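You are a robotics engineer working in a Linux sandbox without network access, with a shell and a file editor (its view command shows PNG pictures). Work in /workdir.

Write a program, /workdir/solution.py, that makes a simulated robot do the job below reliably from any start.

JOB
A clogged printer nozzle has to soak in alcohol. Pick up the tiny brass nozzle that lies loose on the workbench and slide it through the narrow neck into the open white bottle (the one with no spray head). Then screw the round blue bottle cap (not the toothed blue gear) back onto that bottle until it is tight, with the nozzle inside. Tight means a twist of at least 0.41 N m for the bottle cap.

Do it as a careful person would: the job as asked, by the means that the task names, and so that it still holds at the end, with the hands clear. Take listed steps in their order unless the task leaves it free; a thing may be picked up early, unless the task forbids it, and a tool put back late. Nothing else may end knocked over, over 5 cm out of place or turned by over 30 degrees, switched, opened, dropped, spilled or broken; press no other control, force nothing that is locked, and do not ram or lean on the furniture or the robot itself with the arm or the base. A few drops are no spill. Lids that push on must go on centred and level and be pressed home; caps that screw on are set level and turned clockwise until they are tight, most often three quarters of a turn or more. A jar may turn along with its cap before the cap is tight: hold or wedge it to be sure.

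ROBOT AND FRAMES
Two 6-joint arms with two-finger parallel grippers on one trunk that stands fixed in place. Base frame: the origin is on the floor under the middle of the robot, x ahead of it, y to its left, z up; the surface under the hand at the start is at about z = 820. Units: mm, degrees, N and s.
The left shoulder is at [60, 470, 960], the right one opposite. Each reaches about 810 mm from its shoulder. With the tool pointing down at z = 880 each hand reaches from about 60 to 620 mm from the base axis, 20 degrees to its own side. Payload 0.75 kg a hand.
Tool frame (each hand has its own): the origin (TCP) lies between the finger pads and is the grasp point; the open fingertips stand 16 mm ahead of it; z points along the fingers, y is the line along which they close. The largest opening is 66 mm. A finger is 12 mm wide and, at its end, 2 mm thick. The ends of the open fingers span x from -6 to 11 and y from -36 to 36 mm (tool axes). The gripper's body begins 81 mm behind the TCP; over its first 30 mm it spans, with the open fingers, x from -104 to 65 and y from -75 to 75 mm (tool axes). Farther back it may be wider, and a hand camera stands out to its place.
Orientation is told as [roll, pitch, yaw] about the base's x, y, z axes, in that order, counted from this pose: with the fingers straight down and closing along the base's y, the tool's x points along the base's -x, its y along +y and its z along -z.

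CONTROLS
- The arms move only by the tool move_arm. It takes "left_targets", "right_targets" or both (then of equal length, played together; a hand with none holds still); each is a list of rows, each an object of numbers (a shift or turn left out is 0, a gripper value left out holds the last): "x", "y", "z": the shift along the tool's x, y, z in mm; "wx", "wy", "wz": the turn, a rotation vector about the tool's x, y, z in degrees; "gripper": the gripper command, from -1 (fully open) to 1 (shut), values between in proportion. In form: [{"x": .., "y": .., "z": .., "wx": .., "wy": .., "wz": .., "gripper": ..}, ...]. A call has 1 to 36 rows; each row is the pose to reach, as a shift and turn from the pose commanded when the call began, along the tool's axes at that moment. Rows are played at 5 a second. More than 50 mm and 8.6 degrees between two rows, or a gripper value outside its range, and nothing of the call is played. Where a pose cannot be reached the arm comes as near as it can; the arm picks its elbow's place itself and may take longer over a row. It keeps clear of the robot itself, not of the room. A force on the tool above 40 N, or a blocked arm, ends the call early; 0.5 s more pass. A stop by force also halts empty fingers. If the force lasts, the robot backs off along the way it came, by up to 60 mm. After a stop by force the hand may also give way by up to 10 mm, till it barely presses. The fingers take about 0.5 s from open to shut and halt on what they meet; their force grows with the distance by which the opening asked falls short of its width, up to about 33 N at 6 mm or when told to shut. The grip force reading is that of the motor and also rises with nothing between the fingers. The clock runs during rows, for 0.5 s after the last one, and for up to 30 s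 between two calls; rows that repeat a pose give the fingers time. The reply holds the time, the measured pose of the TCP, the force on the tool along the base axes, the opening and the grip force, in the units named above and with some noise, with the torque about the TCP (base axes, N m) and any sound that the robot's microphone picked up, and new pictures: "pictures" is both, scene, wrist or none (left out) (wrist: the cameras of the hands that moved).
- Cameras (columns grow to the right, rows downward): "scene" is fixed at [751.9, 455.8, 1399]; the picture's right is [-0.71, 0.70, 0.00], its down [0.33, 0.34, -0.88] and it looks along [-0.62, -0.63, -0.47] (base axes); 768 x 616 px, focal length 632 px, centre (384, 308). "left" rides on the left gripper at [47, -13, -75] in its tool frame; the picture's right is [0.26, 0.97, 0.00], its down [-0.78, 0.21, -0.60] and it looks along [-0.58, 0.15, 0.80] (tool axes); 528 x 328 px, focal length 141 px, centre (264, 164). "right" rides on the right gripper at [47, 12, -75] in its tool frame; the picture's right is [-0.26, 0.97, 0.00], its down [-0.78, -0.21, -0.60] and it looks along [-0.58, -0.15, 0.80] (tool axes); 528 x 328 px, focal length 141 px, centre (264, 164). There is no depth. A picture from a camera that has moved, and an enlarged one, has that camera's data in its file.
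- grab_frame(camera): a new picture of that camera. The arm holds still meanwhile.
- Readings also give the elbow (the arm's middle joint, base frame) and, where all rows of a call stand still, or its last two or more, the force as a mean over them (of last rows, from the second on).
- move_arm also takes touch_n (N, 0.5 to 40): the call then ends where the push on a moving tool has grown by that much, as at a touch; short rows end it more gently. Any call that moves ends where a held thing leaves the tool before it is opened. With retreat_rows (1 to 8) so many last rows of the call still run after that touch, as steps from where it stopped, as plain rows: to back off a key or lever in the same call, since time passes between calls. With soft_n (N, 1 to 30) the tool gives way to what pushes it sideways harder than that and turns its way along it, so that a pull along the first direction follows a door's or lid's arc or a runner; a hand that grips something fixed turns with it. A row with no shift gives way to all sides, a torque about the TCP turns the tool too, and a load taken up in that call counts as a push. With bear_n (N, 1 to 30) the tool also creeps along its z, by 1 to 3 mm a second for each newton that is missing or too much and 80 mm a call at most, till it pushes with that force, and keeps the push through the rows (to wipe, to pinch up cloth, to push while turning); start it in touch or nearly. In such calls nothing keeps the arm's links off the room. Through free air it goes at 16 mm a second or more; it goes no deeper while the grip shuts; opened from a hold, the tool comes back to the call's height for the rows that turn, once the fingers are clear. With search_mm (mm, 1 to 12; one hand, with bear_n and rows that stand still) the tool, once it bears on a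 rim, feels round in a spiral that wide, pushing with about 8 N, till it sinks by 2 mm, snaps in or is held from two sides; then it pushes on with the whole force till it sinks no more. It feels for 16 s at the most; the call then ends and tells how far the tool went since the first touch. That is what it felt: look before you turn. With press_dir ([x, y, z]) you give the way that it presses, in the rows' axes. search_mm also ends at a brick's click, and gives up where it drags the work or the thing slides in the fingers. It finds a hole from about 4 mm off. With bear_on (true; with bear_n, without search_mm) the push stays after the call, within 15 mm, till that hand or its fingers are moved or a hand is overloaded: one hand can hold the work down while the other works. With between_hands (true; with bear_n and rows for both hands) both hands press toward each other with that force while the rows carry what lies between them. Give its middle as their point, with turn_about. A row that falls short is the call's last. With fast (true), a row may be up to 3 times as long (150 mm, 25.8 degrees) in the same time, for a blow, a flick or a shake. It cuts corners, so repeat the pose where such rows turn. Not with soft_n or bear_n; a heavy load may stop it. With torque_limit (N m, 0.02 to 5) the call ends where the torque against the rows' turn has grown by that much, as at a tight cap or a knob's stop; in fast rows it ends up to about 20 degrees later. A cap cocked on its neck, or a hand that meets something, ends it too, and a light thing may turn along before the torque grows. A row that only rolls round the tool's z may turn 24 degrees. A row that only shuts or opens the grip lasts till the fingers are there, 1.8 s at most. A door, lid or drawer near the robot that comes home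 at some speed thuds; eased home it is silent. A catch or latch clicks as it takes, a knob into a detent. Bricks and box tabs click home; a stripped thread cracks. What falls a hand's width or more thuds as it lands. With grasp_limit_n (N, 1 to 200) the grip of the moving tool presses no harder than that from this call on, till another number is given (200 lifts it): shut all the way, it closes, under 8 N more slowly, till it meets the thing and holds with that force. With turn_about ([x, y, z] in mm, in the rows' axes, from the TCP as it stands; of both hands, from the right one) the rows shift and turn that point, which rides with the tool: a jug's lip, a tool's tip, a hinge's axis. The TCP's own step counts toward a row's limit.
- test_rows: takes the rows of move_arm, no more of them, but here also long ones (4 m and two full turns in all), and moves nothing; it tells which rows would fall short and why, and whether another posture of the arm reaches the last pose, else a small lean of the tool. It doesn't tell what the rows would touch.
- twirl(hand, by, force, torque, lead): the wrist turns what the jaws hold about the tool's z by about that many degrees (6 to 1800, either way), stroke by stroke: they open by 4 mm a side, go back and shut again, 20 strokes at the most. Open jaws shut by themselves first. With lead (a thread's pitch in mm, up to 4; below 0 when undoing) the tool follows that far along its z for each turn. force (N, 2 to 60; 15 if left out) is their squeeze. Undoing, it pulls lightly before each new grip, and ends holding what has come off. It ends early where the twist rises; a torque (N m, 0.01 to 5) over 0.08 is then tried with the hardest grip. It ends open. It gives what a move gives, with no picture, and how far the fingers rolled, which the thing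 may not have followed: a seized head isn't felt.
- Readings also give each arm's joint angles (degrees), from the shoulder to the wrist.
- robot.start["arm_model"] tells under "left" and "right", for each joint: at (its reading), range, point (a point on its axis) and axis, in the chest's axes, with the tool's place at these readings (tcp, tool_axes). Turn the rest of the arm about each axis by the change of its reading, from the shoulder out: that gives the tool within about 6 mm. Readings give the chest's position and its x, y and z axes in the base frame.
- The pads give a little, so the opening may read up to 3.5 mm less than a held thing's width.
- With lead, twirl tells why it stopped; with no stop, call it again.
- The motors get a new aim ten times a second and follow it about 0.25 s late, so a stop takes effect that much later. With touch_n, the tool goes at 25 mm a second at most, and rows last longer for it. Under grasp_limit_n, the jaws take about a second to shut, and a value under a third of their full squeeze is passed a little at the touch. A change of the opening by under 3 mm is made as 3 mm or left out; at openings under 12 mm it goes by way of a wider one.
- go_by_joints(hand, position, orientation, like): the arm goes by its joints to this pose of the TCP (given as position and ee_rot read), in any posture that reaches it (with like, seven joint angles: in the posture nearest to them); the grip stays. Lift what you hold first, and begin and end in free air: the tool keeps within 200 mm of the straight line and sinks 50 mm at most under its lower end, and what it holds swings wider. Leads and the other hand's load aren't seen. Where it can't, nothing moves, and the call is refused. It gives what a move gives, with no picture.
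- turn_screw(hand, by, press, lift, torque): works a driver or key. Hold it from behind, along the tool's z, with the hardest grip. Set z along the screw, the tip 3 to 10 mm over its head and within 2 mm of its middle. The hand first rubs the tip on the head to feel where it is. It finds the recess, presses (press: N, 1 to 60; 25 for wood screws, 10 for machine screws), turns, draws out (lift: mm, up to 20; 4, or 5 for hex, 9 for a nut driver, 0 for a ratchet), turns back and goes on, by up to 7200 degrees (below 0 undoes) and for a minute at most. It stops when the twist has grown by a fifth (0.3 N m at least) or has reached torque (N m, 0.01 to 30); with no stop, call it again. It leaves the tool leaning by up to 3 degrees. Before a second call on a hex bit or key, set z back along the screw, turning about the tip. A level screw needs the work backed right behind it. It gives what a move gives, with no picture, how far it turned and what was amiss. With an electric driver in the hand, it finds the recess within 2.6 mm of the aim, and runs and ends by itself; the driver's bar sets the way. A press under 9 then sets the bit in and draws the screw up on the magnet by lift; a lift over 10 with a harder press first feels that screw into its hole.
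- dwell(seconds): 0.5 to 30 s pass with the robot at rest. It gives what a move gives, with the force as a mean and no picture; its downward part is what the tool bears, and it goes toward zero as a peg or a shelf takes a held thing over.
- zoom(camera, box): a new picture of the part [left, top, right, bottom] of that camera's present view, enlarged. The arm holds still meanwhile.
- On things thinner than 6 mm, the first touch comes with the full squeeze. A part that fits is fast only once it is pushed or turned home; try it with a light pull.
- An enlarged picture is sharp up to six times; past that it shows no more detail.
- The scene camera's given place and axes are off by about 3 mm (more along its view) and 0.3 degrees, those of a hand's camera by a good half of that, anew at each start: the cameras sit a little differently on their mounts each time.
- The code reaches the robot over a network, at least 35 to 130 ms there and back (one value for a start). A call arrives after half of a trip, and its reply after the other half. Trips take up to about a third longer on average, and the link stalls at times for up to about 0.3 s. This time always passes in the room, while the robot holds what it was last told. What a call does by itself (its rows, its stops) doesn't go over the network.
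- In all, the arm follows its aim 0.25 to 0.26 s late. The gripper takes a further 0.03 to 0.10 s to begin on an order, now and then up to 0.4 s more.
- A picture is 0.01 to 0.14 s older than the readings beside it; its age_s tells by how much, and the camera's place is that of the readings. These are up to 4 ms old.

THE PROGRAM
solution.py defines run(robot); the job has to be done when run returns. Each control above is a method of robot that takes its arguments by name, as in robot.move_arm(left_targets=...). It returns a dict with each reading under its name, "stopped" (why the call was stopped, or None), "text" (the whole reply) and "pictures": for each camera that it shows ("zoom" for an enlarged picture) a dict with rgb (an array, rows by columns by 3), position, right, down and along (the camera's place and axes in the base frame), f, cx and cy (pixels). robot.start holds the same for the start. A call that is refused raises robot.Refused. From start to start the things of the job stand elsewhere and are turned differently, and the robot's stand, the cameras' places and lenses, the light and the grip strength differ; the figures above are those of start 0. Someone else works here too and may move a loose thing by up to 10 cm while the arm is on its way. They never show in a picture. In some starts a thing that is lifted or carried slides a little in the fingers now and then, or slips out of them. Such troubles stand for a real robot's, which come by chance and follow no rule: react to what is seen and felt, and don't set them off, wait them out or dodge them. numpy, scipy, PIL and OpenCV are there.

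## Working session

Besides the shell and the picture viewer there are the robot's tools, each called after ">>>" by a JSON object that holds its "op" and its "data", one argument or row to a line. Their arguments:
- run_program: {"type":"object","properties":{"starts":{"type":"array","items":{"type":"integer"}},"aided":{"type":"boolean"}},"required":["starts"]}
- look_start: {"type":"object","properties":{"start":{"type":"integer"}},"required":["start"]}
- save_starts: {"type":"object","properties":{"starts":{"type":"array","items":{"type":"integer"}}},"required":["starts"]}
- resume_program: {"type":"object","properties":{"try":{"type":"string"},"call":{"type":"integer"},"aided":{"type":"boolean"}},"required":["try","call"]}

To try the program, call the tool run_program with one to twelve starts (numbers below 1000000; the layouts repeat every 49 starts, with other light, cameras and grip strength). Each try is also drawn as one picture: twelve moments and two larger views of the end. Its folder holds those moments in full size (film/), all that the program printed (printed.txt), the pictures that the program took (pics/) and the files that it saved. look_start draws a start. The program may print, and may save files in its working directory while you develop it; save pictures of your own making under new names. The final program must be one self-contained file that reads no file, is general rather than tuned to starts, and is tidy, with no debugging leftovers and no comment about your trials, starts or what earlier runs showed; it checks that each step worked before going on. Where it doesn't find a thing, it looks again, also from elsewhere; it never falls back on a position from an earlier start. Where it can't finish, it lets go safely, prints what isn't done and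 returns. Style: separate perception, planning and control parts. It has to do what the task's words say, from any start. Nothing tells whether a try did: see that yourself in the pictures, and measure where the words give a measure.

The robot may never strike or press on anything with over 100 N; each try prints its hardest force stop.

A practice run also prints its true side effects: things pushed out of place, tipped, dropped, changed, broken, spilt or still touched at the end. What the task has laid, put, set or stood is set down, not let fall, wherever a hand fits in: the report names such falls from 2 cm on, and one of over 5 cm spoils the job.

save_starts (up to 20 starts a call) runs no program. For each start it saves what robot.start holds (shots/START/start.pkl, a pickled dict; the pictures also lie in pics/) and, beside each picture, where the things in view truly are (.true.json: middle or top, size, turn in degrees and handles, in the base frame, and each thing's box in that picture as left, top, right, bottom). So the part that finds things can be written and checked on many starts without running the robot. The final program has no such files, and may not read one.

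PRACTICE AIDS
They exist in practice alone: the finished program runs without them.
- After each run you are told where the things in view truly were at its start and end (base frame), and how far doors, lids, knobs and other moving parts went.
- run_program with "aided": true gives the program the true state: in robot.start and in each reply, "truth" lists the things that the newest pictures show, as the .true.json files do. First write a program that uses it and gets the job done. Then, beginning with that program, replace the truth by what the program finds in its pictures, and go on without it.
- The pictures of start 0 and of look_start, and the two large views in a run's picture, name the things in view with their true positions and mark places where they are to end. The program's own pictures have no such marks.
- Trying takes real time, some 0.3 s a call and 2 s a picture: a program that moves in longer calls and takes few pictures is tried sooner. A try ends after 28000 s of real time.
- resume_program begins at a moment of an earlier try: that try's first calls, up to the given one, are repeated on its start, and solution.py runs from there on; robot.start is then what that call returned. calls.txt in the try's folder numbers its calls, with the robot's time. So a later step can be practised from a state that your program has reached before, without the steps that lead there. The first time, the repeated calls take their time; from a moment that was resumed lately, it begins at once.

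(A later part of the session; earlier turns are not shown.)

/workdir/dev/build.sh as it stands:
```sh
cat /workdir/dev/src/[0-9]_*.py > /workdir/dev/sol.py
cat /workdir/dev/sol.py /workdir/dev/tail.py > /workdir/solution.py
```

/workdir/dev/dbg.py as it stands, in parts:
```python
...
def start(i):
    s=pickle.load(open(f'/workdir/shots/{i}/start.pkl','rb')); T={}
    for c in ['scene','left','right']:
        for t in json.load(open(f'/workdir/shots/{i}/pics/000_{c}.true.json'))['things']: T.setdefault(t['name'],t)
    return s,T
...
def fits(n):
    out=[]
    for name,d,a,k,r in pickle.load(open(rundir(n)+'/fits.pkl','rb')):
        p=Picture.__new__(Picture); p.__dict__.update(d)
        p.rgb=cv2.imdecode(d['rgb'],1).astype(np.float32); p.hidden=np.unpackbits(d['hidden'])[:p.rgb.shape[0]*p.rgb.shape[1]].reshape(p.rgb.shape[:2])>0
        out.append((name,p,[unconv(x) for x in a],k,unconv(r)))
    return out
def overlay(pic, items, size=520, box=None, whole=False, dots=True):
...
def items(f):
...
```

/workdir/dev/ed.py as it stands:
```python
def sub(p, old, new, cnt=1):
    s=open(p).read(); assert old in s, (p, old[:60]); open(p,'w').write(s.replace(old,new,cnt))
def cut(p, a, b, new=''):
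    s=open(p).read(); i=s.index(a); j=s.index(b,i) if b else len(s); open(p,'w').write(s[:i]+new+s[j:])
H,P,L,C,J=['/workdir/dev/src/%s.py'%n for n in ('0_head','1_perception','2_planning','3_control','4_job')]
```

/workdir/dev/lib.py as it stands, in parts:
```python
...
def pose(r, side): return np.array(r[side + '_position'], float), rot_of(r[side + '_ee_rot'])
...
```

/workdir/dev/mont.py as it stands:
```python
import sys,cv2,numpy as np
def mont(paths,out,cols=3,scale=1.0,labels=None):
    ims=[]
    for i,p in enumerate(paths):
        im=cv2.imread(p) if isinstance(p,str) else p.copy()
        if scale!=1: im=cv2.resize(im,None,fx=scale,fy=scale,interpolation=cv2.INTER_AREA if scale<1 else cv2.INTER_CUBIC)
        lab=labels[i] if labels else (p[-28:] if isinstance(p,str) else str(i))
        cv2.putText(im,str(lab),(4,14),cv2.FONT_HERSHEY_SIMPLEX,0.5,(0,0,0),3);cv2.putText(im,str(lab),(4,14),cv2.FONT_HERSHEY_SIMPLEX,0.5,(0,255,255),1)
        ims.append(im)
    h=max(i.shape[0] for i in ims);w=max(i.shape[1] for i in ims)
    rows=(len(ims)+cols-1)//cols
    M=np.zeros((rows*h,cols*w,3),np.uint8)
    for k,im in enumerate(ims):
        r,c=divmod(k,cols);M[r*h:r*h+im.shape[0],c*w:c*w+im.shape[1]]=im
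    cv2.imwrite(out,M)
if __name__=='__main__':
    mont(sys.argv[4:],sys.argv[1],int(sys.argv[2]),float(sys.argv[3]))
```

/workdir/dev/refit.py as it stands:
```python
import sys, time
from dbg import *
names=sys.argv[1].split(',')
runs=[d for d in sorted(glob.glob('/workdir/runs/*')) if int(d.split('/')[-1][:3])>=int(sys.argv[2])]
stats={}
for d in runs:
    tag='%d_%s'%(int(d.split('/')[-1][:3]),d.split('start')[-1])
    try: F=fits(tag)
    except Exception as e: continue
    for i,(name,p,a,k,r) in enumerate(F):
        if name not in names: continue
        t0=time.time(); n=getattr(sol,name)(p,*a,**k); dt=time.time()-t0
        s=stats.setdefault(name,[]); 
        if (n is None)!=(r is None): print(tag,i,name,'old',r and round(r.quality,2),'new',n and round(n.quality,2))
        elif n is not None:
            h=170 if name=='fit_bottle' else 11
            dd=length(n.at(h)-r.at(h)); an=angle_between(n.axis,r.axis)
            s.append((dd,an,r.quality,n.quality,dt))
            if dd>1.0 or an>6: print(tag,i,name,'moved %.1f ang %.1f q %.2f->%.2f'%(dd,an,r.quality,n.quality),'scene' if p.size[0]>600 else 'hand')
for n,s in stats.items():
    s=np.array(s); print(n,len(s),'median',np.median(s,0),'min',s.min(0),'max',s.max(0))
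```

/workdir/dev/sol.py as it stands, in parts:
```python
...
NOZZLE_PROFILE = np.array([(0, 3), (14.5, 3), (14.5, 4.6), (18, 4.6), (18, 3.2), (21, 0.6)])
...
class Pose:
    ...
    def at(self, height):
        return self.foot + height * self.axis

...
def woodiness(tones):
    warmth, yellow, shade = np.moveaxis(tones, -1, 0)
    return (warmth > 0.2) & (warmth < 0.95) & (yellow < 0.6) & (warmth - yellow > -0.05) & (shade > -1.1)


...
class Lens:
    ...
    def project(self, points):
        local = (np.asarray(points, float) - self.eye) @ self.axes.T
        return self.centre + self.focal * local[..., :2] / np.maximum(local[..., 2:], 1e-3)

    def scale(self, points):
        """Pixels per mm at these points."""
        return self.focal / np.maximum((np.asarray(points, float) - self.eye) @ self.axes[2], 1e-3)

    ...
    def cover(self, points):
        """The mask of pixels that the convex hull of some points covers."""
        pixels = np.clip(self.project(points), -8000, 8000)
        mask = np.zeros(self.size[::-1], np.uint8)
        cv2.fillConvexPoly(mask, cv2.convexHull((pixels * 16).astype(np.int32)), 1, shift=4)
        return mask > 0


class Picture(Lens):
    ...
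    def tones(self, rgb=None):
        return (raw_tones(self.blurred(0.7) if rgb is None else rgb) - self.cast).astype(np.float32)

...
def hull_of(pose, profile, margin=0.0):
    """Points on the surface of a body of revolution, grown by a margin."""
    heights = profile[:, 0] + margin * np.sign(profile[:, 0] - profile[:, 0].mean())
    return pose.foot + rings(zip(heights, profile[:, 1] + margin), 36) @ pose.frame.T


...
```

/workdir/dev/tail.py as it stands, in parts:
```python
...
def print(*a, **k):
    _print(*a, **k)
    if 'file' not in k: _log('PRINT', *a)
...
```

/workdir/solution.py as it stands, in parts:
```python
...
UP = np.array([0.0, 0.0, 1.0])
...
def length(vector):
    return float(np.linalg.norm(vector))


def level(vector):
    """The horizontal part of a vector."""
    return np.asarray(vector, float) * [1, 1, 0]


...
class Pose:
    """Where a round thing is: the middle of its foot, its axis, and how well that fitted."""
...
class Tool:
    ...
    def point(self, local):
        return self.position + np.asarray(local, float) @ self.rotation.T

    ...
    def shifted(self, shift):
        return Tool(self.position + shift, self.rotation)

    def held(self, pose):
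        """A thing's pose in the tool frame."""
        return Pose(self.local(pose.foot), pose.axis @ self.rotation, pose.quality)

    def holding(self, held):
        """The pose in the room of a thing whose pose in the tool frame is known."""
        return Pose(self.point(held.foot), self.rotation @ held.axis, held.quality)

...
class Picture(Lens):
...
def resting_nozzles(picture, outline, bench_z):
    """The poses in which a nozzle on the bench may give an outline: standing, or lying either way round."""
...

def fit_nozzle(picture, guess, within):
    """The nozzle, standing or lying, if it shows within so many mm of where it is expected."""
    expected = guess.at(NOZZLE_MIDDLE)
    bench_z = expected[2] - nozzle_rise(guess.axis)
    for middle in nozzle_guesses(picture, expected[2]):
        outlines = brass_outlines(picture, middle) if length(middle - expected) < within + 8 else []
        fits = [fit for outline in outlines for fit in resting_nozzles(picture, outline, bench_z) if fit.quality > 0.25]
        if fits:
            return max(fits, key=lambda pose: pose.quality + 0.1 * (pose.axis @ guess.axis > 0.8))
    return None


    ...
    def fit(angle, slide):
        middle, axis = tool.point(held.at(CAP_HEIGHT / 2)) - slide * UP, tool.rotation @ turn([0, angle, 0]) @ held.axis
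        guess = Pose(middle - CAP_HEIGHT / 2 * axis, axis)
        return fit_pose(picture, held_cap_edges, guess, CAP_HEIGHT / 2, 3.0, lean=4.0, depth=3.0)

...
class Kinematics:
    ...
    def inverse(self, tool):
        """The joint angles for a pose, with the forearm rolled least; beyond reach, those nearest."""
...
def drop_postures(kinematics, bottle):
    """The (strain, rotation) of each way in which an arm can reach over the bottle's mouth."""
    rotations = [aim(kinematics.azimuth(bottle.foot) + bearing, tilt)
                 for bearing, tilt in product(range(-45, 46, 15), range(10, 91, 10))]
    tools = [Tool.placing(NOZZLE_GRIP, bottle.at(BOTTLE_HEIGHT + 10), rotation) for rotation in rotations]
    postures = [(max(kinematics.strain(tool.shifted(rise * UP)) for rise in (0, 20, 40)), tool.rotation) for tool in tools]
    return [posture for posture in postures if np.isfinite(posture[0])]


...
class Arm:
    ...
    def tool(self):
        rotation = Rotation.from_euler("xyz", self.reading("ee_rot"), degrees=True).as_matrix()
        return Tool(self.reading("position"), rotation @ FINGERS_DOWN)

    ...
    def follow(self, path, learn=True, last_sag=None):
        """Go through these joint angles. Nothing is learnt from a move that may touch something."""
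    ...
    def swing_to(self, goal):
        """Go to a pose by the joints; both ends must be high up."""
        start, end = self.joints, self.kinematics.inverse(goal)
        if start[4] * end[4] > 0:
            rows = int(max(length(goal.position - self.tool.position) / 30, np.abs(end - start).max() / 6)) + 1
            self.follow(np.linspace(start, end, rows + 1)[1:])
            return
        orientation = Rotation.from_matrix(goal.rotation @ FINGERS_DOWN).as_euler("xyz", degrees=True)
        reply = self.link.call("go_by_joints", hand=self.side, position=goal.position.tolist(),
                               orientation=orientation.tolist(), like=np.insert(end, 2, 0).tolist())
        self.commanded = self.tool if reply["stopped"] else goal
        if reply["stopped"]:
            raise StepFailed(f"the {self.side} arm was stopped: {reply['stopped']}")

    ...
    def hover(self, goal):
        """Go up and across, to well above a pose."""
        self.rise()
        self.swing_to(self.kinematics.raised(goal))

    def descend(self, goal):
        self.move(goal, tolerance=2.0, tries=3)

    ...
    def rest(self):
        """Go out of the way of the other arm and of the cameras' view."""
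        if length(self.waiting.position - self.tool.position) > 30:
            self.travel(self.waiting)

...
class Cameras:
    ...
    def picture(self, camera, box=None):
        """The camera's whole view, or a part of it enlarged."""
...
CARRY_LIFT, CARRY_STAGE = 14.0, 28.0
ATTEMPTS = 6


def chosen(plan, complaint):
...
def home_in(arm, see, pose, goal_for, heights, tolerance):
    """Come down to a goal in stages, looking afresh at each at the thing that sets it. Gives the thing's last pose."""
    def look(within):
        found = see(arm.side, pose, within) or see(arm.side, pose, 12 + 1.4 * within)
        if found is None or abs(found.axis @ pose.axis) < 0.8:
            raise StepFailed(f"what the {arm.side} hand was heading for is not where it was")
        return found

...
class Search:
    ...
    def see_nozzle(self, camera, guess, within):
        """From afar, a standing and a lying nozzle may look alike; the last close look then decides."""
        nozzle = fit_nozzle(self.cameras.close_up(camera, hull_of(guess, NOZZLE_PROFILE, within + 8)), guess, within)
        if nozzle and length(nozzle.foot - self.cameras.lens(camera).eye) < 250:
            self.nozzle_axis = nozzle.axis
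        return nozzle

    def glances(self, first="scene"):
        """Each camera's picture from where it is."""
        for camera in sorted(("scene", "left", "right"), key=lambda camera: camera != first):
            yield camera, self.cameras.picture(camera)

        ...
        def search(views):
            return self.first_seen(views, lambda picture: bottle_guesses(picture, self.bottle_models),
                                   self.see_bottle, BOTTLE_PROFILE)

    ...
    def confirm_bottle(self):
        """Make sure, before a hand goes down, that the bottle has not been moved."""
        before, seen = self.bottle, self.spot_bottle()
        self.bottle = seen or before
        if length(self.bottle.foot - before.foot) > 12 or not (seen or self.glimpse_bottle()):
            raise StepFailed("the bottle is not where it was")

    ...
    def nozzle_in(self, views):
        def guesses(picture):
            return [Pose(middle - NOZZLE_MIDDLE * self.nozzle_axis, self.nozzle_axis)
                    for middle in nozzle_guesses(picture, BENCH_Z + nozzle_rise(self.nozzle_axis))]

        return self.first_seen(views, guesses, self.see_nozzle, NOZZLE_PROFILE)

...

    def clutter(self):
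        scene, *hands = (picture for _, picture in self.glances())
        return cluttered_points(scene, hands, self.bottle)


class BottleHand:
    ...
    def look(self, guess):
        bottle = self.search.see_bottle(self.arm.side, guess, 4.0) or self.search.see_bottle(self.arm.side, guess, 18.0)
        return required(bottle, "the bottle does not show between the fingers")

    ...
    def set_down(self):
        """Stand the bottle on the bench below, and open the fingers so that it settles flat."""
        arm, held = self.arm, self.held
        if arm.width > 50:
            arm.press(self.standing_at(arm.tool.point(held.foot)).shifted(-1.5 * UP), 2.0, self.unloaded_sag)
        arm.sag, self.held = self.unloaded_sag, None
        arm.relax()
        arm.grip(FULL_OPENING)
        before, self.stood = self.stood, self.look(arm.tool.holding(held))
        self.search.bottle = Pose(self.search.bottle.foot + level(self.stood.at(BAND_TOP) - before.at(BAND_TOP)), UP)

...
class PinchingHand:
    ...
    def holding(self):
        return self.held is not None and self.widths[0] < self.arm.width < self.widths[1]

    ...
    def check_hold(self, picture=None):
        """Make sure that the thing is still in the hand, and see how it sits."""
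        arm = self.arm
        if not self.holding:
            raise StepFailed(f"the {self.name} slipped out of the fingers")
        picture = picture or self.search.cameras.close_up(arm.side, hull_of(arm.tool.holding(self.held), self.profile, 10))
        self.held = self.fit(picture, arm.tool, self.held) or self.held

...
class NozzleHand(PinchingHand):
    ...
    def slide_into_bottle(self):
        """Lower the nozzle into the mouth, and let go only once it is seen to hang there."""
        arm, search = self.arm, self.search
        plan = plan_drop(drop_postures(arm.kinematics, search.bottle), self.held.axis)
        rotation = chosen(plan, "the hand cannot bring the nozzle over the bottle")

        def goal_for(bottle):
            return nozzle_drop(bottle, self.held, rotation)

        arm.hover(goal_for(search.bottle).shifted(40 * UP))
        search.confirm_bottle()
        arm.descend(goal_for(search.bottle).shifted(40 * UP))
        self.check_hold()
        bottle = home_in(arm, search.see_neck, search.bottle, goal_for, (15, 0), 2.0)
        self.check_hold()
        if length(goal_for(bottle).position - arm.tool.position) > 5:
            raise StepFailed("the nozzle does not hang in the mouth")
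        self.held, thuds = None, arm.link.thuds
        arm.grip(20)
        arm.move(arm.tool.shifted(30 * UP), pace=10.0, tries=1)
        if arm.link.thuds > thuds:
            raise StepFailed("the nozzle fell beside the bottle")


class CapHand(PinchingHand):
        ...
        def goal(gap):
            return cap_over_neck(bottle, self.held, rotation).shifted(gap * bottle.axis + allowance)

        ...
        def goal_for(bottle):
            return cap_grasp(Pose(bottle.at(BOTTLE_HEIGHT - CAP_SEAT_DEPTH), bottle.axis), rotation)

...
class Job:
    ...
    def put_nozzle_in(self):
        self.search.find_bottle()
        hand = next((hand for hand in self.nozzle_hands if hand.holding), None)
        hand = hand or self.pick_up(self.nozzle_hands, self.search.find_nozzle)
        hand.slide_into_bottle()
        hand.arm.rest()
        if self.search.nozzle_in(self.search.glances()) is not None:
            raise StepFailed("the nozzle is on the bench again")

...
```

View /workdir/runs/030_start59/film.png

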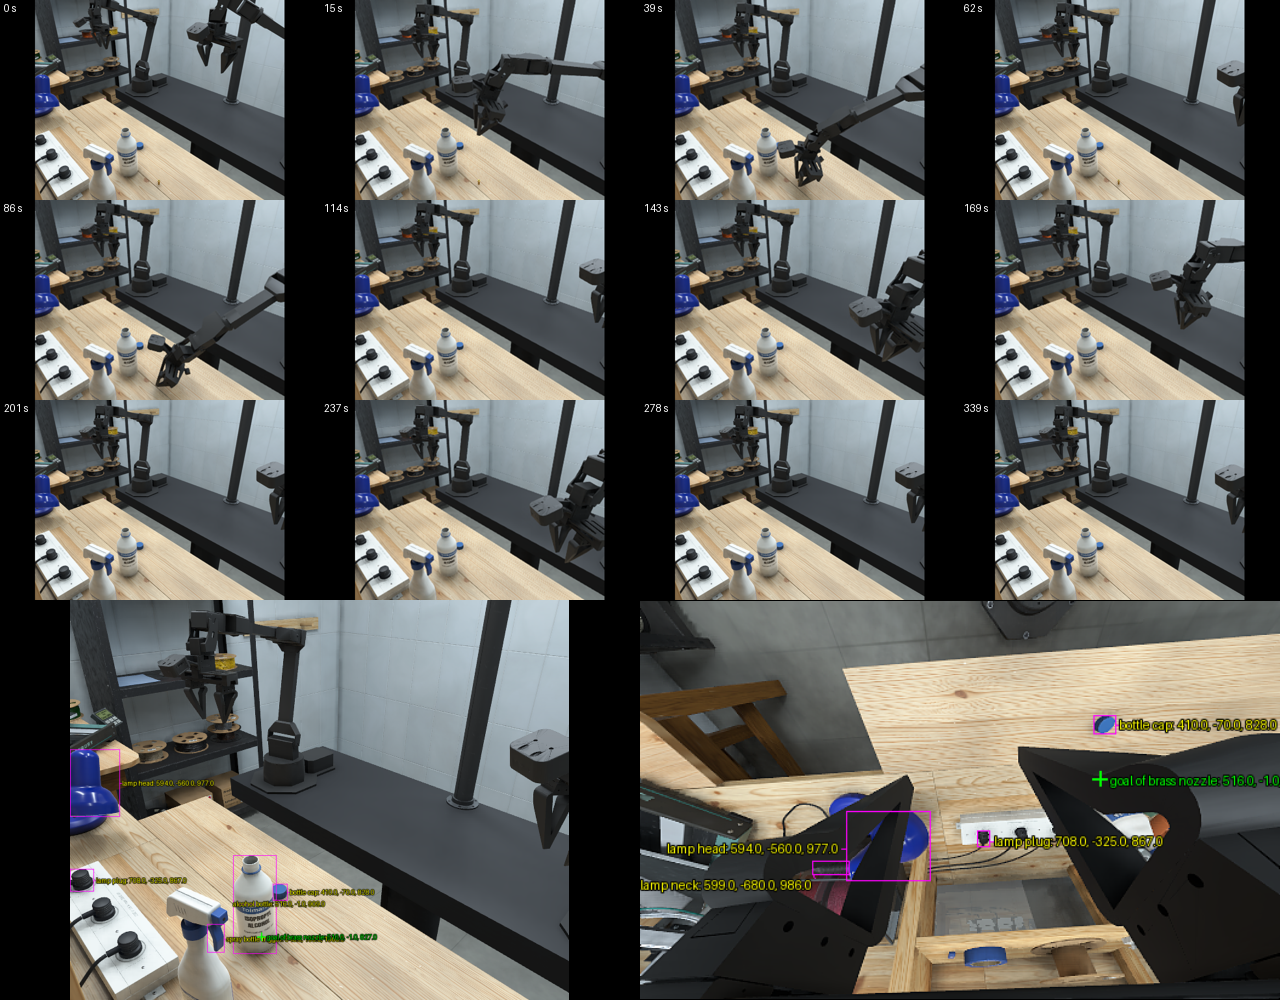

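```bash
cd /workdir/dev && python - <<'EOF'
from dbg import *
F=fits('30_59')
idx=[i for i,f in enumerate(F) if f[0]=='fit_nozzle' and i>31 and f[4] is not None]
print(idx,[ (F[i][4].foot.round(),round(F[i][4].quality,2), round(float(F[i][1].scale(F[i][4].foot)),1)) for i in idx])
ims=[overlay(F[i][1],items(F[i]),300,box=[*F[i][1].project(F[i][4].at(10)),60*float(F[i][1].scale(F[i][4].foot))],dots=False) for i in idx[:4]]+[overlay(F[i][1],items(F[i]),300) for i in idx[:4]]
mont(ims,'m1.png',4)
EOF
```

```text
[34, 40, 48, 52, 59, 70, 83] [(array([606., 298., 823.]), 0.51, 1.7), (array([661.,  92., 822.]), 0.37, 1.5), (array([646.,  86., 819.]), 0.26, 1.6), (array([604., 298., 823.]), 0.39, 1.7), (array([605., 276., 826.]), 0.28, 2.1), (array([665.,  95., 822.]), 0.29, 1.5), (array([645.,  85., 819.]), 0.26, 1.6)]
```

View /workdir/dev/m1.png

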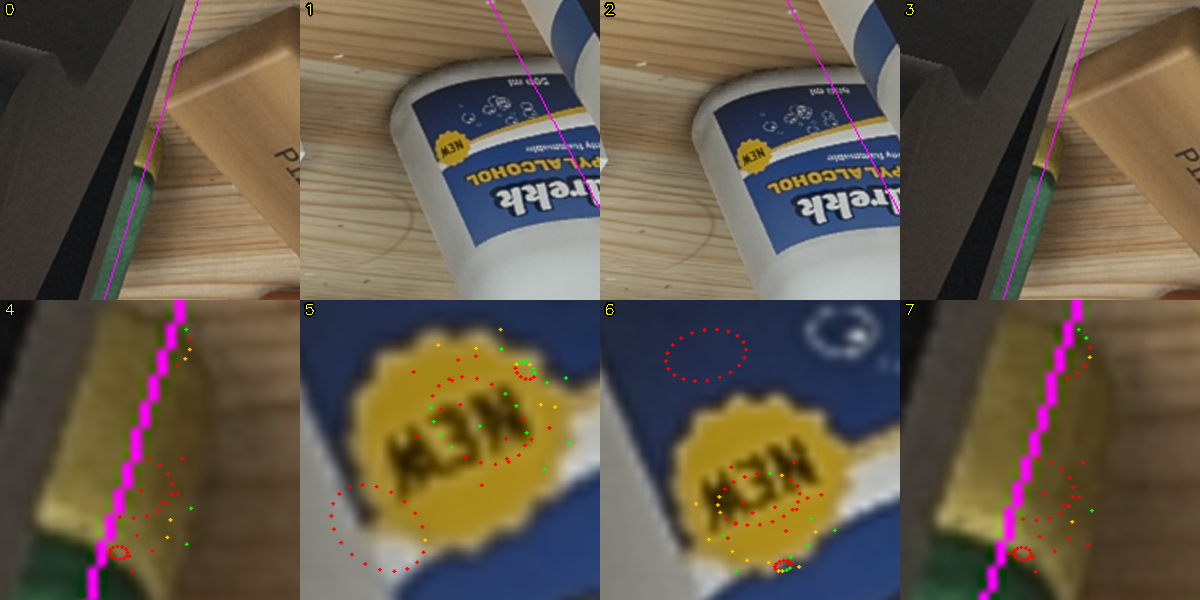

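```bash
cd /workdir/dev && cat > nzstat.py <<'EOF'
import sys,re
from dbg import *
def feats(p,r):
    t=p.tones()
    core=p.cover(hull_of(r,NOZZLE_PROFILE,1.5)); ring=p.cover(hull_of(r,NOZZLE_PROFILE,9))&~p.cover(hull_of(r,NOZZLE_PROFILE,4))
    body=p.cover(hull_of(r,NOZZLE_PROFILE))
    free=ring&~p.hidden
    return (core&p.hidden).sum()/max(core.sum(),1), woodiness(t[free]).mean() if free.any() else 0, np.median(t[body],axis=0)
rows=[]
for d in sorted(glob.glob('/workdir/runs/*')):
    n=int(d.split('/')[-1][:3])
    if n<int(sys.argv[1]): continue
    tag='%d_%s'%(n,d.split('start')[-1])
    try: F=fits(tag); L=open(d+'/log.txt').read().split('\n')
    except Exception: continue
    ctx={}; stack=[]
    for l in L:
        m=re.match(r'\[.*?\] ( *)(>|=) (\w+)(?: #(\d+))?',l)
        if not m: continue
        dep=len(m.group(1))
        stack=[s for s in stack if s[0]<dep]
        if m.group(2)=='>': stack.append((dep,m.group(3)))
        elif m.group(4): ctx[int(m.group(4))]=stack[-1][1] if stack else ''
    for i,(name,p,a,k,r) in enumerate(F):
        if name!='fit_nozzle' or r is None: continue
        h,w,c=feats(p,r)
        rows.append((tag,i,ctx.get(i),'scene' if p.size[0]>600 else 'hand',r.upright,r.quality,h,w,c,r.foot))
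import collections
G=collections.defaultdict(list)
for r in rows:
    false=(r[0]=='30_59' and r[1]>31) or r[2]=='put_nozzle_in'
    G[('FALSE' if false else r[2],r[3],'up' if r[4] else 'lying')].append(r)
for k,v in sorted(G.items(),key=str):
    a=np.array([[x[5],x[6],x[7],*x[8]] for x in v])
    print(k,len(v),'q',np.percentile(a[:,0],[0,5,50]),'hid',a[:,1].max().round(2),'wood',np.percentile(a[:,2],[0,5,50]),'tone',a[:,3:].min(0),a[:,3:].max(0))
for r in G[('FALSE','hand','up')]+G[('FALSE','hand','lying')]+G[('FALSE','scene','up')]+G[('FALSE','scene','lying')]: print(r[0],r[1],'q%.2f hid %.2f wood %.2f'%r[5:8],r[8])
EOF
python nzstat.py 24
```

```text
('FALSE', 'hand', 'lying') 2 q [0.29 0.3  0.33] hid 0.0 wood [0.19 0.19 0.22] tone [ 1.38  1.14 -0.83] [ 1.43  1.19 -0.82]
('FALSE', 'hand', 'up') 5 q [0.26 0.26 0.28] hid 0.55 wood [0.05 0.06 0.29] tone [ 0.85  0.67 -1.33] [ 1.27  1.03 -0.87]
('approach', 'hand', 'lying') 3 q [0.92 0.92 0.92] hid 0.0 wood [1. 1. 1.] tone [ 0.75  0.57 -0.86] [ 0.93  0.69 -0.66]
('approach', 'hand', 'up') 45 q [0.45 0.58 0.78] hid 0.0 wood [0.98 0.98 1.  ] tone [ 0.77  0.53 -1.08] [ 1.01  0.69 -0.62]
('find_nozzle', 'scene', 'lying') 3 q [0.64 0.64 0.65] hid 0.0 wood [1. 1. 1.] tone [ 0.9   0.68 -0.97] [ 0.94  0.69 -0.91]
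('find_nozzle', 'scene', 'up') 45 q [0.63 0.66 0.86] hid 0.0 wood [0.42 0.77 1.  ] tone [ 0.96  0.69 -1.11] [ 1.25  0.89 -0.44]
('pick', 'hand', 'lying') 19 q [0.78 0.79 0.82] hid 0.0 wood [0.55 0.56 1.  ] tone [ 0.75  0.57 -1.33] [ 0.96  0.71 -0.6 ]
('pick', 'hand', 'up') 272 q [0.34 0.67 0.85] hid 0.0 wood [0.65 0.88 1.  ] tone [ 0.76  0.51 -1.55] [ 1.26  0.9  -0.59]
30_59 34 q0.51 hid 0.55 wood 0.41 [ 0.85  0.67 -1.2 ]
30_59 48 q0.26 hid 0.00 wood 0.05 [ 1.27  1.03 -0.87]
30_59 52 q0.39 hid 0.51 wood 0.39 [ 0.85  0.67 -1.21]
30_59 59 q0.28 hid 0.38 wood 0.29 [ 0.86  0.69 -1.33]
30_59 83 q0.26 hid 0.00 wood 0.06 [ 1.27  1.03 -0.94]
30_59 40 q0.37 hid 0.00 wood 0.19 [ 1.43  1.19 -0.83]
30_59 70 q0.29 hid 0.00 wood 0.26 [ 1.38  1.14 -0.82]
```

```bash
cd /workdir/dev && for s in 61 62; do L=../runs/030_start$s/log.txt; n=$(grep -n "PRINT Setback: go_by" $L | head -1 | cut -d: -f1); echo == $s; sed -n "$((n-9)),$((n+34))p" $L | grep -v "confirm_bottle\|find_bottle\|> release\|> leave\|!! put_noz\|PRINT\|scene" | cut -c1-175 ; done
```

```text
== 61
[ 76.3 c55]          grip l 0 -> 7.8 force 33.3
[ 78.2 c56]          move l to [292.7  92.2 861.4] err [-1.2  2.6 -3.1] rot 0.7 w 7.8 q [ 58.  25.  94.  -0.  61. -58.]
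[ 78.2 c57]           TRUE brass nozzle [294.0, 101.0, 847.0] 84 -5.0
[ 78.2 c57]        = fit_held_nozzle #21 hand Pose([-10.7   0.7  14. ] [57.3 -1.1  0.1] q0.56)
[ 78.2 c57]    = pick_up .
[ 78.2 c57]    > slide_into_bottle
[ 81.6 c58]        move l to [ 291.5   94.8 1051.3] err [-0.7  0.7 -1.4] rot 0.2 w 7.8 q [ 59.  17.  70.  -1.  95. -58.]
[ 81.6 c58]      !! slide_into_bottle go_by_joints was refused: it found no way there; nothing moved
[ 81.6 c58]  > step_back
[ 88.6 c61]        move l to [ 335.6  380.2 1125. ] err [ 1.3  0.5 -1.3] rot 0.4 w 6.9 q [ 18. -15.  94.   0.  96.  -0.]
[ 88.6 c61]  > put_nozzle_in
[ 88.6 c62]         TRUE brass nozzle [337.0, 382.0, 1111.0] 89 -128.0
[ 88.6 c62]    > slide_into_bottle
[ 92.6 c64]           TRUE brass nozzle [477.0, -44.0, 1085.0] 168 -52.0
[ 97.3 c67]        move l to [ 463.5  -39.  1064.9] err [-1.6 -2.1 -5.8] rot 0.7 w 6.9 q [ 52.  26.  92.  -0. -28.   0.]
[ 97.3 c68]         TRUE brass nozzle [476.0, -48.0, 1053.0] 168 -52.0
[ 97.3 c68]      = fit_held_nozzle #24 hand Pose([-10.4   0.6  14.7] [57.3  0.4 -0.6] q0.54)
[ 97.3 c69]      = fit_bottle #25 hand Pose([473.1 -32.8 830.2] [-3.5 -2.  57.2] q0.51) moved [-9.8 11.2  9.8]
[100.7 c70]        move l to [ 453.1  -27.8 1049.7] err [ 1.  -0.2 -1.2] rot 0.5 w 6.9 q [ 52.  25.  97.   1. -31.  -1.]
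[100.7 c71]         TRUE brass nozzle [468.0, -34.0, 1042.0] 169 -52.0
[100.7 c71]      = fit_bottle #26 hand Pose([484.2 -29.8 828.2] [-6.5 -3.8 56.8] q0.60) moved [ 2.2 -2.5 -3.2]
[105.0 c73]        move l to [ 455.1  -30.4 1031.5] err [-1.2 -0.   1.4] rot 0.3 w 6.9 q [ 52.  27.  97.  -0. -34.  -0.]
[105.0 c74]         TRUE brass nozzle [468.0, -37.0, 1027.0] 169 -52.0
[105.0 c74]      = fit_bottle #27 hand Pose([494.3 -34.2 826.7] [-7.4 -4.7 56.6] q0.94) moved [ 7.5 -6.9 -1.9]
[108.2 c76]        move l to [ 462.6  -37.3 1029.6] err [-0.5 -1.6 -1.2] rot 0.5 w 6.9 q [ 52.  29.  94.  -0. -33.   0.]
[108.2 c77]         TRUE brass nozzle [476.0, -46.0, 1022.0] 169 -52.0
[108.2 c77]      = fit_bottle #28 hand Pose([495.9 -35.8 826.4] [-8.3 -4.3 56.5] q0.98) moved [-1.  -0.4 -0.6]
[108.2 c78]      = fit_held_nozzle #29 hand Pose([-10.6   0.7  14.7] [57.3 -0.1  0.3] q0.52)
[110.1 c79]        grip l 20 -> 19.8 force 0.3
[111.9 c80]        move l to [ 462.2  -38.9 1059.7] err [-0.4 -0.8 -5. ] rot 0.4 w 19.8 q [ 52.  26.  93.   0. -28.  -0.]
[113.5 c81]      move l to [ 461.8  -39.7 1102.4] err [-0.2  0.6 -1.2] rot 0.6 w 19.8 q [ 52.  22.  89.   1. -20.  -0.]
[119.1 c84]      move l to [ 335.6  380.2 1125. ] err [0.8 1.  0.7] rot 0.4 w 19.8 q [ 18. -15.  94.  -0.  96.   0.]
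[119.1 c85]       TRUE brass nozzle [491.0, -51.0, 828.0] 86 110.0
[119.1 c88]  > screw_cap_on
== 62
[ 67.2 c54]          grip l 0 -> 7.8 force 31.2
[ 69.0 c55]          move l to [320.4 286.9 860. ] err [-0.1  0.7  0.4] rot 0.4 w 7.8 q [ 29.   6. 124.  13.  52.  76.]
[ 69.0 c56]           TRUE brass nozzle [318.0, 284.0, 849.0] 86 132.0
[ 69.0 c56]        = fit_held_nozzle #21 hand Pose([-10.   -1.1  11.6] [56.5  4.1  8.9] q0.93)
[ 69.0 c56]    = pick_up .
[ 69.0 c56]    > slide_into_bottle
[ 72.2 c57]        move l to [ 320.3  287.6 1051.5] err [0.4 0.  0.9] rot 0.4 w 7.8 q [ 29.  -7. 100.  10.  88.  84.]
[ 72.2 c57]      !! slide_into_bottle go_by_joints was refused: it found no way there; nothing moved
[ 72.2 c57]  > step_back
[ 78.5 c60]        move l to [ 335.7  380.6 1125. ] err [ 0.7 -0.6  1.3] rot 0.4 w 7.8 q [ 18. -15.  94.  -0.  96.   0.]
[ 78.5 c60]  > put_nozzle_in
[ 78.5 c61]         TRUE brass nozzle [335.0, 380.0, 1113.0] 103 86.0
[ 78.5 c61]    > slide_into_bottle
[ 82.3 c63]           TRUE brass nozzle [378.0, 156.0, 1073.0] 172 106.0
[ 85.8 c65]        move l to [ 360.5  160.3 1052.7] err [-1.2  0.2 -0.4] rot 0.2 w 7.8 q [ 46. -13. 139.   1. -27.  -1.]
[ 85.8 c66]         TRUE brass nozzle [374.0, 156.0, 1048.0] 173 106.0
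[ 85.8 c66]      = fit_held_nozzle #24 hand None
[ 85.8 c67]      = fit_bottle #25 hand None
[ 85.8 c68]         TRUE brass nozzle [374.0, 156.0, 1049.0] 173 106.0
[ 85.8 c68]      = fit_bottle #26 hand None
[ 85.8 c68]      !! slide_into_bottle what the left hand was heading for is not where it was
[ 85.8 c68]  > step_back
[ 89.9 c69]        move l to [ 359.3  160.5 1091.3] err [1.3 0.7 1.9] rot 0.1 w 7.8 q [ 46. -17. 134.  -1. -17.   0.]
[ 96.4 c73]        move l to [ 335.7  380.6 1125. ] err [-0.1  2.4  1.8] rot 0.6 w 7.8 q [ 18. -15.  94.  -0.  96.   0.]
[ 96.4 c73]  > put_nozzle_in
[ 96.4 c74]         TRUE brass nozzle [335.0, 383.0, 1114.0] 102 87.0
[ 96.4 c74]    > slide_into_bottle
[100.0 c76]           TRUE brass nozzle [379.0, 155.0, 1072.0] 172 107.0
```

```bash
cd /workdir/dev && python - <<'EOF'
from dbg import *
A=fits('30_61'); B=fits('30_62')
L=[A[25],A[26],A[27],B[24],B[25],B[26]]
mont([overlay(f[1],items(f),400,whole=True) for f in L],'m1.png',3,labels=[f[0]+(' NONE' if f[4] is None else ' %.2f'%f[4].quality) for f in L])
EOF
L=../runs/030_start62/log.txt; n=$(grep -n "c76\]" $L | head -1 | cut -d: -f1); sed -n "$n,$((n+22))p" $L | cut -c1-150 | grep -v TRUE
```

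```text
[100.0 c76]        = fit_bottle #28 scene Pose([371.  150.2 819. ] [ 0.1  0.1 57.3] q0.89) moved [ 1.8 -0.5 -1. ]
[104.7 c79]        move l to [ 360.5  160.3 1052.7] err [0.2 0.7 2.1] rot 0.4 w 7.8 q [ 46. -13. 139.   1. -26.  -1.]
[104.7 c80]      = fit_held_nozzle #29 hand None
[104.7 c81]      = fit_bottle #30 hand Pose([349.8 142.2 823.1] [ 2.3  1.2 57.2] q0.85) moved [-12.9  -5.2   2.9]
[108.5 c83]        move l to [ 347.6  155.2 1030.6] err [-0.4  0.4 -0.8] rot 0.3 w 7.8 q [ 49. -10. 142.   6. -32.  -4.]
[108.5 c84]      = fit_bottle #31 hand Pose([350.7 141.9 822.2] [ 2.   1.8 57.2] q0.87) moved [ 0.2  1.4 -0.8]
[111.6 c86]        move l to [ 347.9  156.6 1014.8] err [-0.3  0.6  0.9] rot 0.5 w 7.8 q [ 49.  -7. 144.   4. -37.  -3.]
[111.6 c87]      = fit_bottle #32 hand Pose([353.2 140.6 822.2] [ 1.2  2.3 57.2] q0.92) moved [-0.2  0.2 -0.1]
[111.6 c88]      = fit_held_nozzle #33 hand Pose([-10.8  -0.8  12.1] [54.8  3.9 16.1] q0.37)
[113.2 c89]        grip l 20 -> 19.7 force 0.1
[115.0 c90]        move l to [ 347.3  157.6 1045.7] err [1.4 0.4 0.3] rot 0.5 w 19.7 q [ 49. -12. 141.   7. -29.  -6.]
[116.5 c91]      move l to [ 348.7  158.  1092.1] err [ 0.9 -1.5  1.4] rot 0.1 w 19.7 q [ 49. -18. 135.  11. -18. -10.]
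[121.9 c94]      move l to [ 335.7  380.6 1125. ] err [-0.4 -0.9 -0.2] rot 0.6 w 19.7 q [ 18. -15.  94.  -0.  96.   1.]
[121.9 c96]    = fit_nozzle #34 scene None
[121.9 c97]    = fit_nozzle #35 scene None
[121.9 c98]    = fit_nozzle #36 scene None
[121.9 c100]  > screw_cap_on
[121.9 c100]    > find_bottle
```

View /workdir/dev/m1.png

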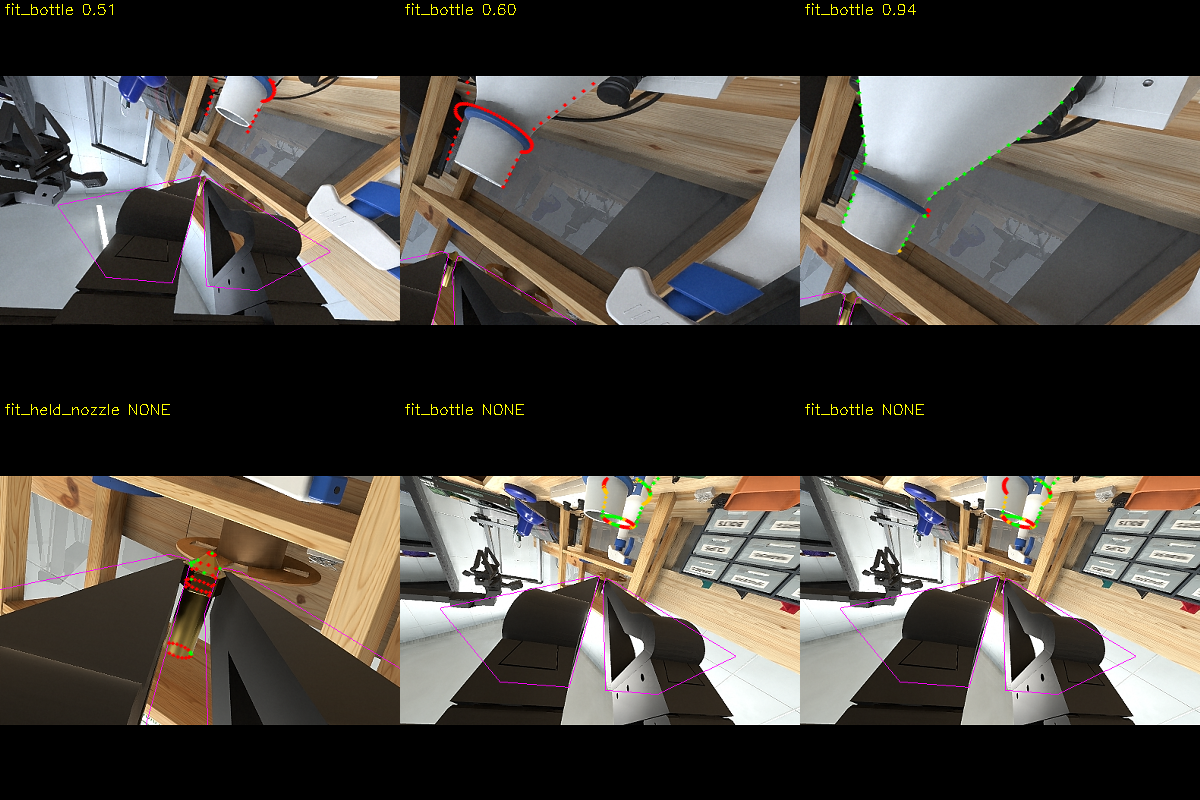

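```bash
cd /workdir/dev && L=../runs/030_start60/log.txt; n=$(grep -n "PRINT Setback: the bottle slipped" $L | head -1 | cut -d: -f1); sed -n "$((n-12)),$((n+26))p" $L | grep -v "TRUE bottle cap" | cut -c1-165; python - <<'EOF'
from dbg import *
s,T=start(0); print(s['arm_model']['left']['range'])
EOF
```

```text
[376.4 c316]               TRUE alcohol bottle [426.0, -154.0, 909.0] 1 -175.0
[376.4 c316]            = fit_bottle #104 hand Pose([ 412.  -165.   832.2] [-0.5  2.2 57.3] q0.75) moved [1.6 2.  0.3]
[376.4 c316]        > carry [86.6 51.4  0. ]
[383.0 c320]            move l to [ 414.2 -167.2  962.5] err [ 1.7  1.3 -1.3] rot 0.3 w 61.0 q [ 61.  49.  70.  -0. -26.   0.]
[383.0 c321]             TRUE alcohol bottle [428.0, -153.0, 922.0] 0 -175.0
[383.0 c321]          = fit_bottle #105 hand Pose([ 414.  -163.   844.8] [-0.7  1.8 57.3] q0.74) moved [-0.1 -0.1 -0. ]
[383.0 c321]            slid False Pose([116.4  -0.7   1.2] [-57.1   0.5  -4.2] q0.74)
[386.3 c322]            move l to [ 435.9 -154.3  962.5] err [ 1.5  0.6 29.2] rot 2.9 w 29.8 q [ 59.  47.  69.   0. -27.  -0.]
[386.3 c322]          !! carry the bottle slipped out of the fingers
[386.3 c322]        !! make_room the bottle slipped out of the fingers
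[386.3 c322]      !! pick_up the bottle slipped out of the fingers
[386.3 c322]    !! screw_cap_on the bottle slipped out of the fingers
[386.3 c322]  PRINT Setback: the bottle slipped out of the fingers.
[386.3 c322]  > step_back
[386.3 c322]    > release
[386.3 c322]    > leave
[386.3 c322]      > set_down
[388.9 c324]          grip l 66.0 -> 65.9 force 0.1
[388.9 c325]           TRUE alcohol bottle [450.0, -142.0, 909.0] 0 -162.0
[388.9 c325]        = fit_bottle #106 hand None
[388.9 c326]        = fit_bottle #107 hand None
[388.9 c326]        !! set_down the bottle does not show between the fingers
[388.9 c326]      !! leave the bottle does not show between the fingers
[388.9 c326]    PRINT While stepping back: the bottle does not show between the fingers.
[388.9 c326]    > leave
[391.6 c327]        grip l 66.0 -> 65.9 force 0.1
[393.4 c328]        move l to [ 437.5 -154.  1015. ] err [ 0.   0.7 -4.5] rot 0.3 w 65.9 q [ 59.  45.  69.  -0. -25.   0.]
[394.9 c329]        move l to [ 406.4 -102.  1010.5] err [-0.9 -0.2  0.4] rot 0.4 w 65.9 q [ 59.  35.  89.  -0. -35.   1.]
[396.9 c330]        move l to [ 405.5 -102.2 1105.2] err [ 0.9  1.2 -0.4] rot 0.5 w 65.9 q [ 59.  26.  84.   0. -20.   0.]
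[402.4 c333]        move l to [ 186.1  289.7 1125. ] err [1.7 0.8 0.2] rot 0.6 w 65.9 q [ 55. -28. 104.  -0.  99.   0.]
[402.4 c333]  > screw_cap_on
[402.4 c333]    > find_bottle
[402.4 c334]      = fit_bottle #108 scene None
[402.4 c336]      = fit_bottle #109 scene Pose([ 443.2 -143.5  820.1] [ 0.4 -0.3 57.3] q0.94) moved [-0.7 -2.5  0.1]
[402.4 c336]    > pick_up (.)
[402.4 c336]      > find_cap
[402.4 c338]        = fit_cap #110 scene Pose([355.6 -75.9 817.7] [ 0.  -0.3 57.3] q0.78) moved [-0.1 -8.9 -2.3]
[402.4 c338]      = find_cap Pose([356.  -71.6 820. ] [ 0.   0.  57.3] q0.00)
[402.4 c338]      = plan (3.71, R[z[  0.    0.  -57.3] x[  8.4 -56.7   0. ]])
[[-175.0, 175.0], [-104.0, 70.0], [0.0, 0.0], [2.0, 178.0], [-175.0, 175.0], [-105.0, 126.0], [-175.0, 175.0]]
```

```bash
cd /workdir/dev && cat > e4.py <<'EOF'
from ed import *
sub(P,'''def fit_nozzle(picture, guess, within):''','''def lies_free(picture, nozzle):
    """Whether it shows whole and with bench around it, unlike a print on a label or a corner of a sponge."""
    body, inner, outer = (picture.cover(hull_of(nozzle, NOZZLE_PROFILE, margin)) for margin in (0.0, 4.0, 9.0))
    around = outer & ~inner & ~picture.hidden
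    return (body & picture.hidden).sum() < 0.15 * body.sum() and woodiness(picture.tones()[around]).sum() > around.sum() / 3


def fit_nozzle(picture, guess, within):''')
sub(P,'''        fits = [fit for outline in outlines for fit in resting_nozzles(picture, outline, bench_z) if fit.quality > 0.25]
''','''        fits = [fit for outline in outlines for fit in resting_nozzles(picture, outline, bench_z)
                if fit.quality > 0.25 and lies_free(picture, fit)]
''')
sub(J,'''    def clutter(self):''','''    def stray_nozzle(self):
        """Whether two cameras show a nozzle at one place on the bench."""
        nozzle = self.nozzle_in(self.glances())
        return nozzle is not None and sum(self.see_nozzle(camera, nozzle, 25.0) is not None for camera in CAMERAS) > 1

    def clutter(self):''')
sub(J,'''sorted(("scene", "left", "right"), key=''','''sorted(CAMERAS, key=''')
sub(J,'''ATTEMPTS = 6
''','''ATTEMPTS = 6
CAMERAS = ("scene", "left", "right")
''')
sub(J,'''        if self.search.nozzle_in(self.search.glances()) is not None:''','''        if self.search.stray_nozzle():''')
sub(J,'''        arm.hover(goal_for(search.bottle).shifted(40 * UP))
        search.confirm_bottle()
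        arm.descend(goal_for(search.bottle).shifted(40 * UP))
        self.check_hold()
        bottle = home_in(arm, search.see_neck, search.bottle, goal_for, (15, 0), 2.0)
''','''        stand_off = goal_for(search.bottle).shifted(40 * UP - 40 * level(rotation[:, 2]))
        arm.hover(stand_off)
        search.confirm_bottle()
        arm.descend(stand_off)
        self.check_hold()
        bottle = home_in(arm, search.see_neck, search.bottle, goal_for, (26, 13, 0), 2.0)
''')
sub(L,"range(10, 91, 10))]","range(10, 81, 10))]")
sub(C,'''        """Go to a pose by the joints; both ends must be high up."""
        start, end = self.joints, self.kinematics.inverse(goal)
        if start[4] * end[4] > 0:
            rows = int(max(length(goal.position - self.tool.position) / 30, np.abs(end - start).max() / 6)) + 1
            self.follow(np.linspace(start, end, rows + 1)[1:])
            return
''','''        """Go to a pose by the joints; both ends must be high up. The wrist is bent over from the waiting pose."""
        start, end = self.joints, self.kinematics.inverse(goal)
        if start[4] * end[4] > 0:
            rows = int(max(length(goal.position - self.tool.position) / 30, np.abs(end - start).max() / 6)) + 1
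            self.follow(np.linspace(start, end, rows + 1)[1:])
            return
        if start[4] > 0:
            self.rest()
''')
sub(J,'''        before, self.stood = self.stood, self.look(arm.tool.holding(held))
''','''        below = Pose(np.append(arm.tool.point(held.foot)[:2], self.stood.foot[2]), self.stood.axis)
        before, self.stood = self.stood, self.look(below)
''')
EOF
python e4.py && ./build.sh && python refit.py fit_nozzle 29 | tail -12;  cat exp_fault.py >> ../solution.py; echo "KINDS = ['nozzle_over+cap_rest', 'nozzle_high+cap_over', 'nozzle_low+cap_high']" >> ../solution.py
```

```text
30_59 34 fit_nozzle old 0.51 new None
30_59 40 fit_nozzle old 0.37 new None
30_59 48 fit_nozzle old 0.26 new None
30_59 52 fit_nozzle old 0.39 new None
30_59 59 fit_nozzle old 0.28 new None
30_59 70 fit_nozzle old 0.29 new None
30_59 83 fit_nozzle old 0.26 new None
fit_nozzle 97 median [0.   0.   0.83 0.83 0.32] min [0.   0.   0.35 0.35 0.19] max [0.   0.   0.94 0.94 0.99]
```

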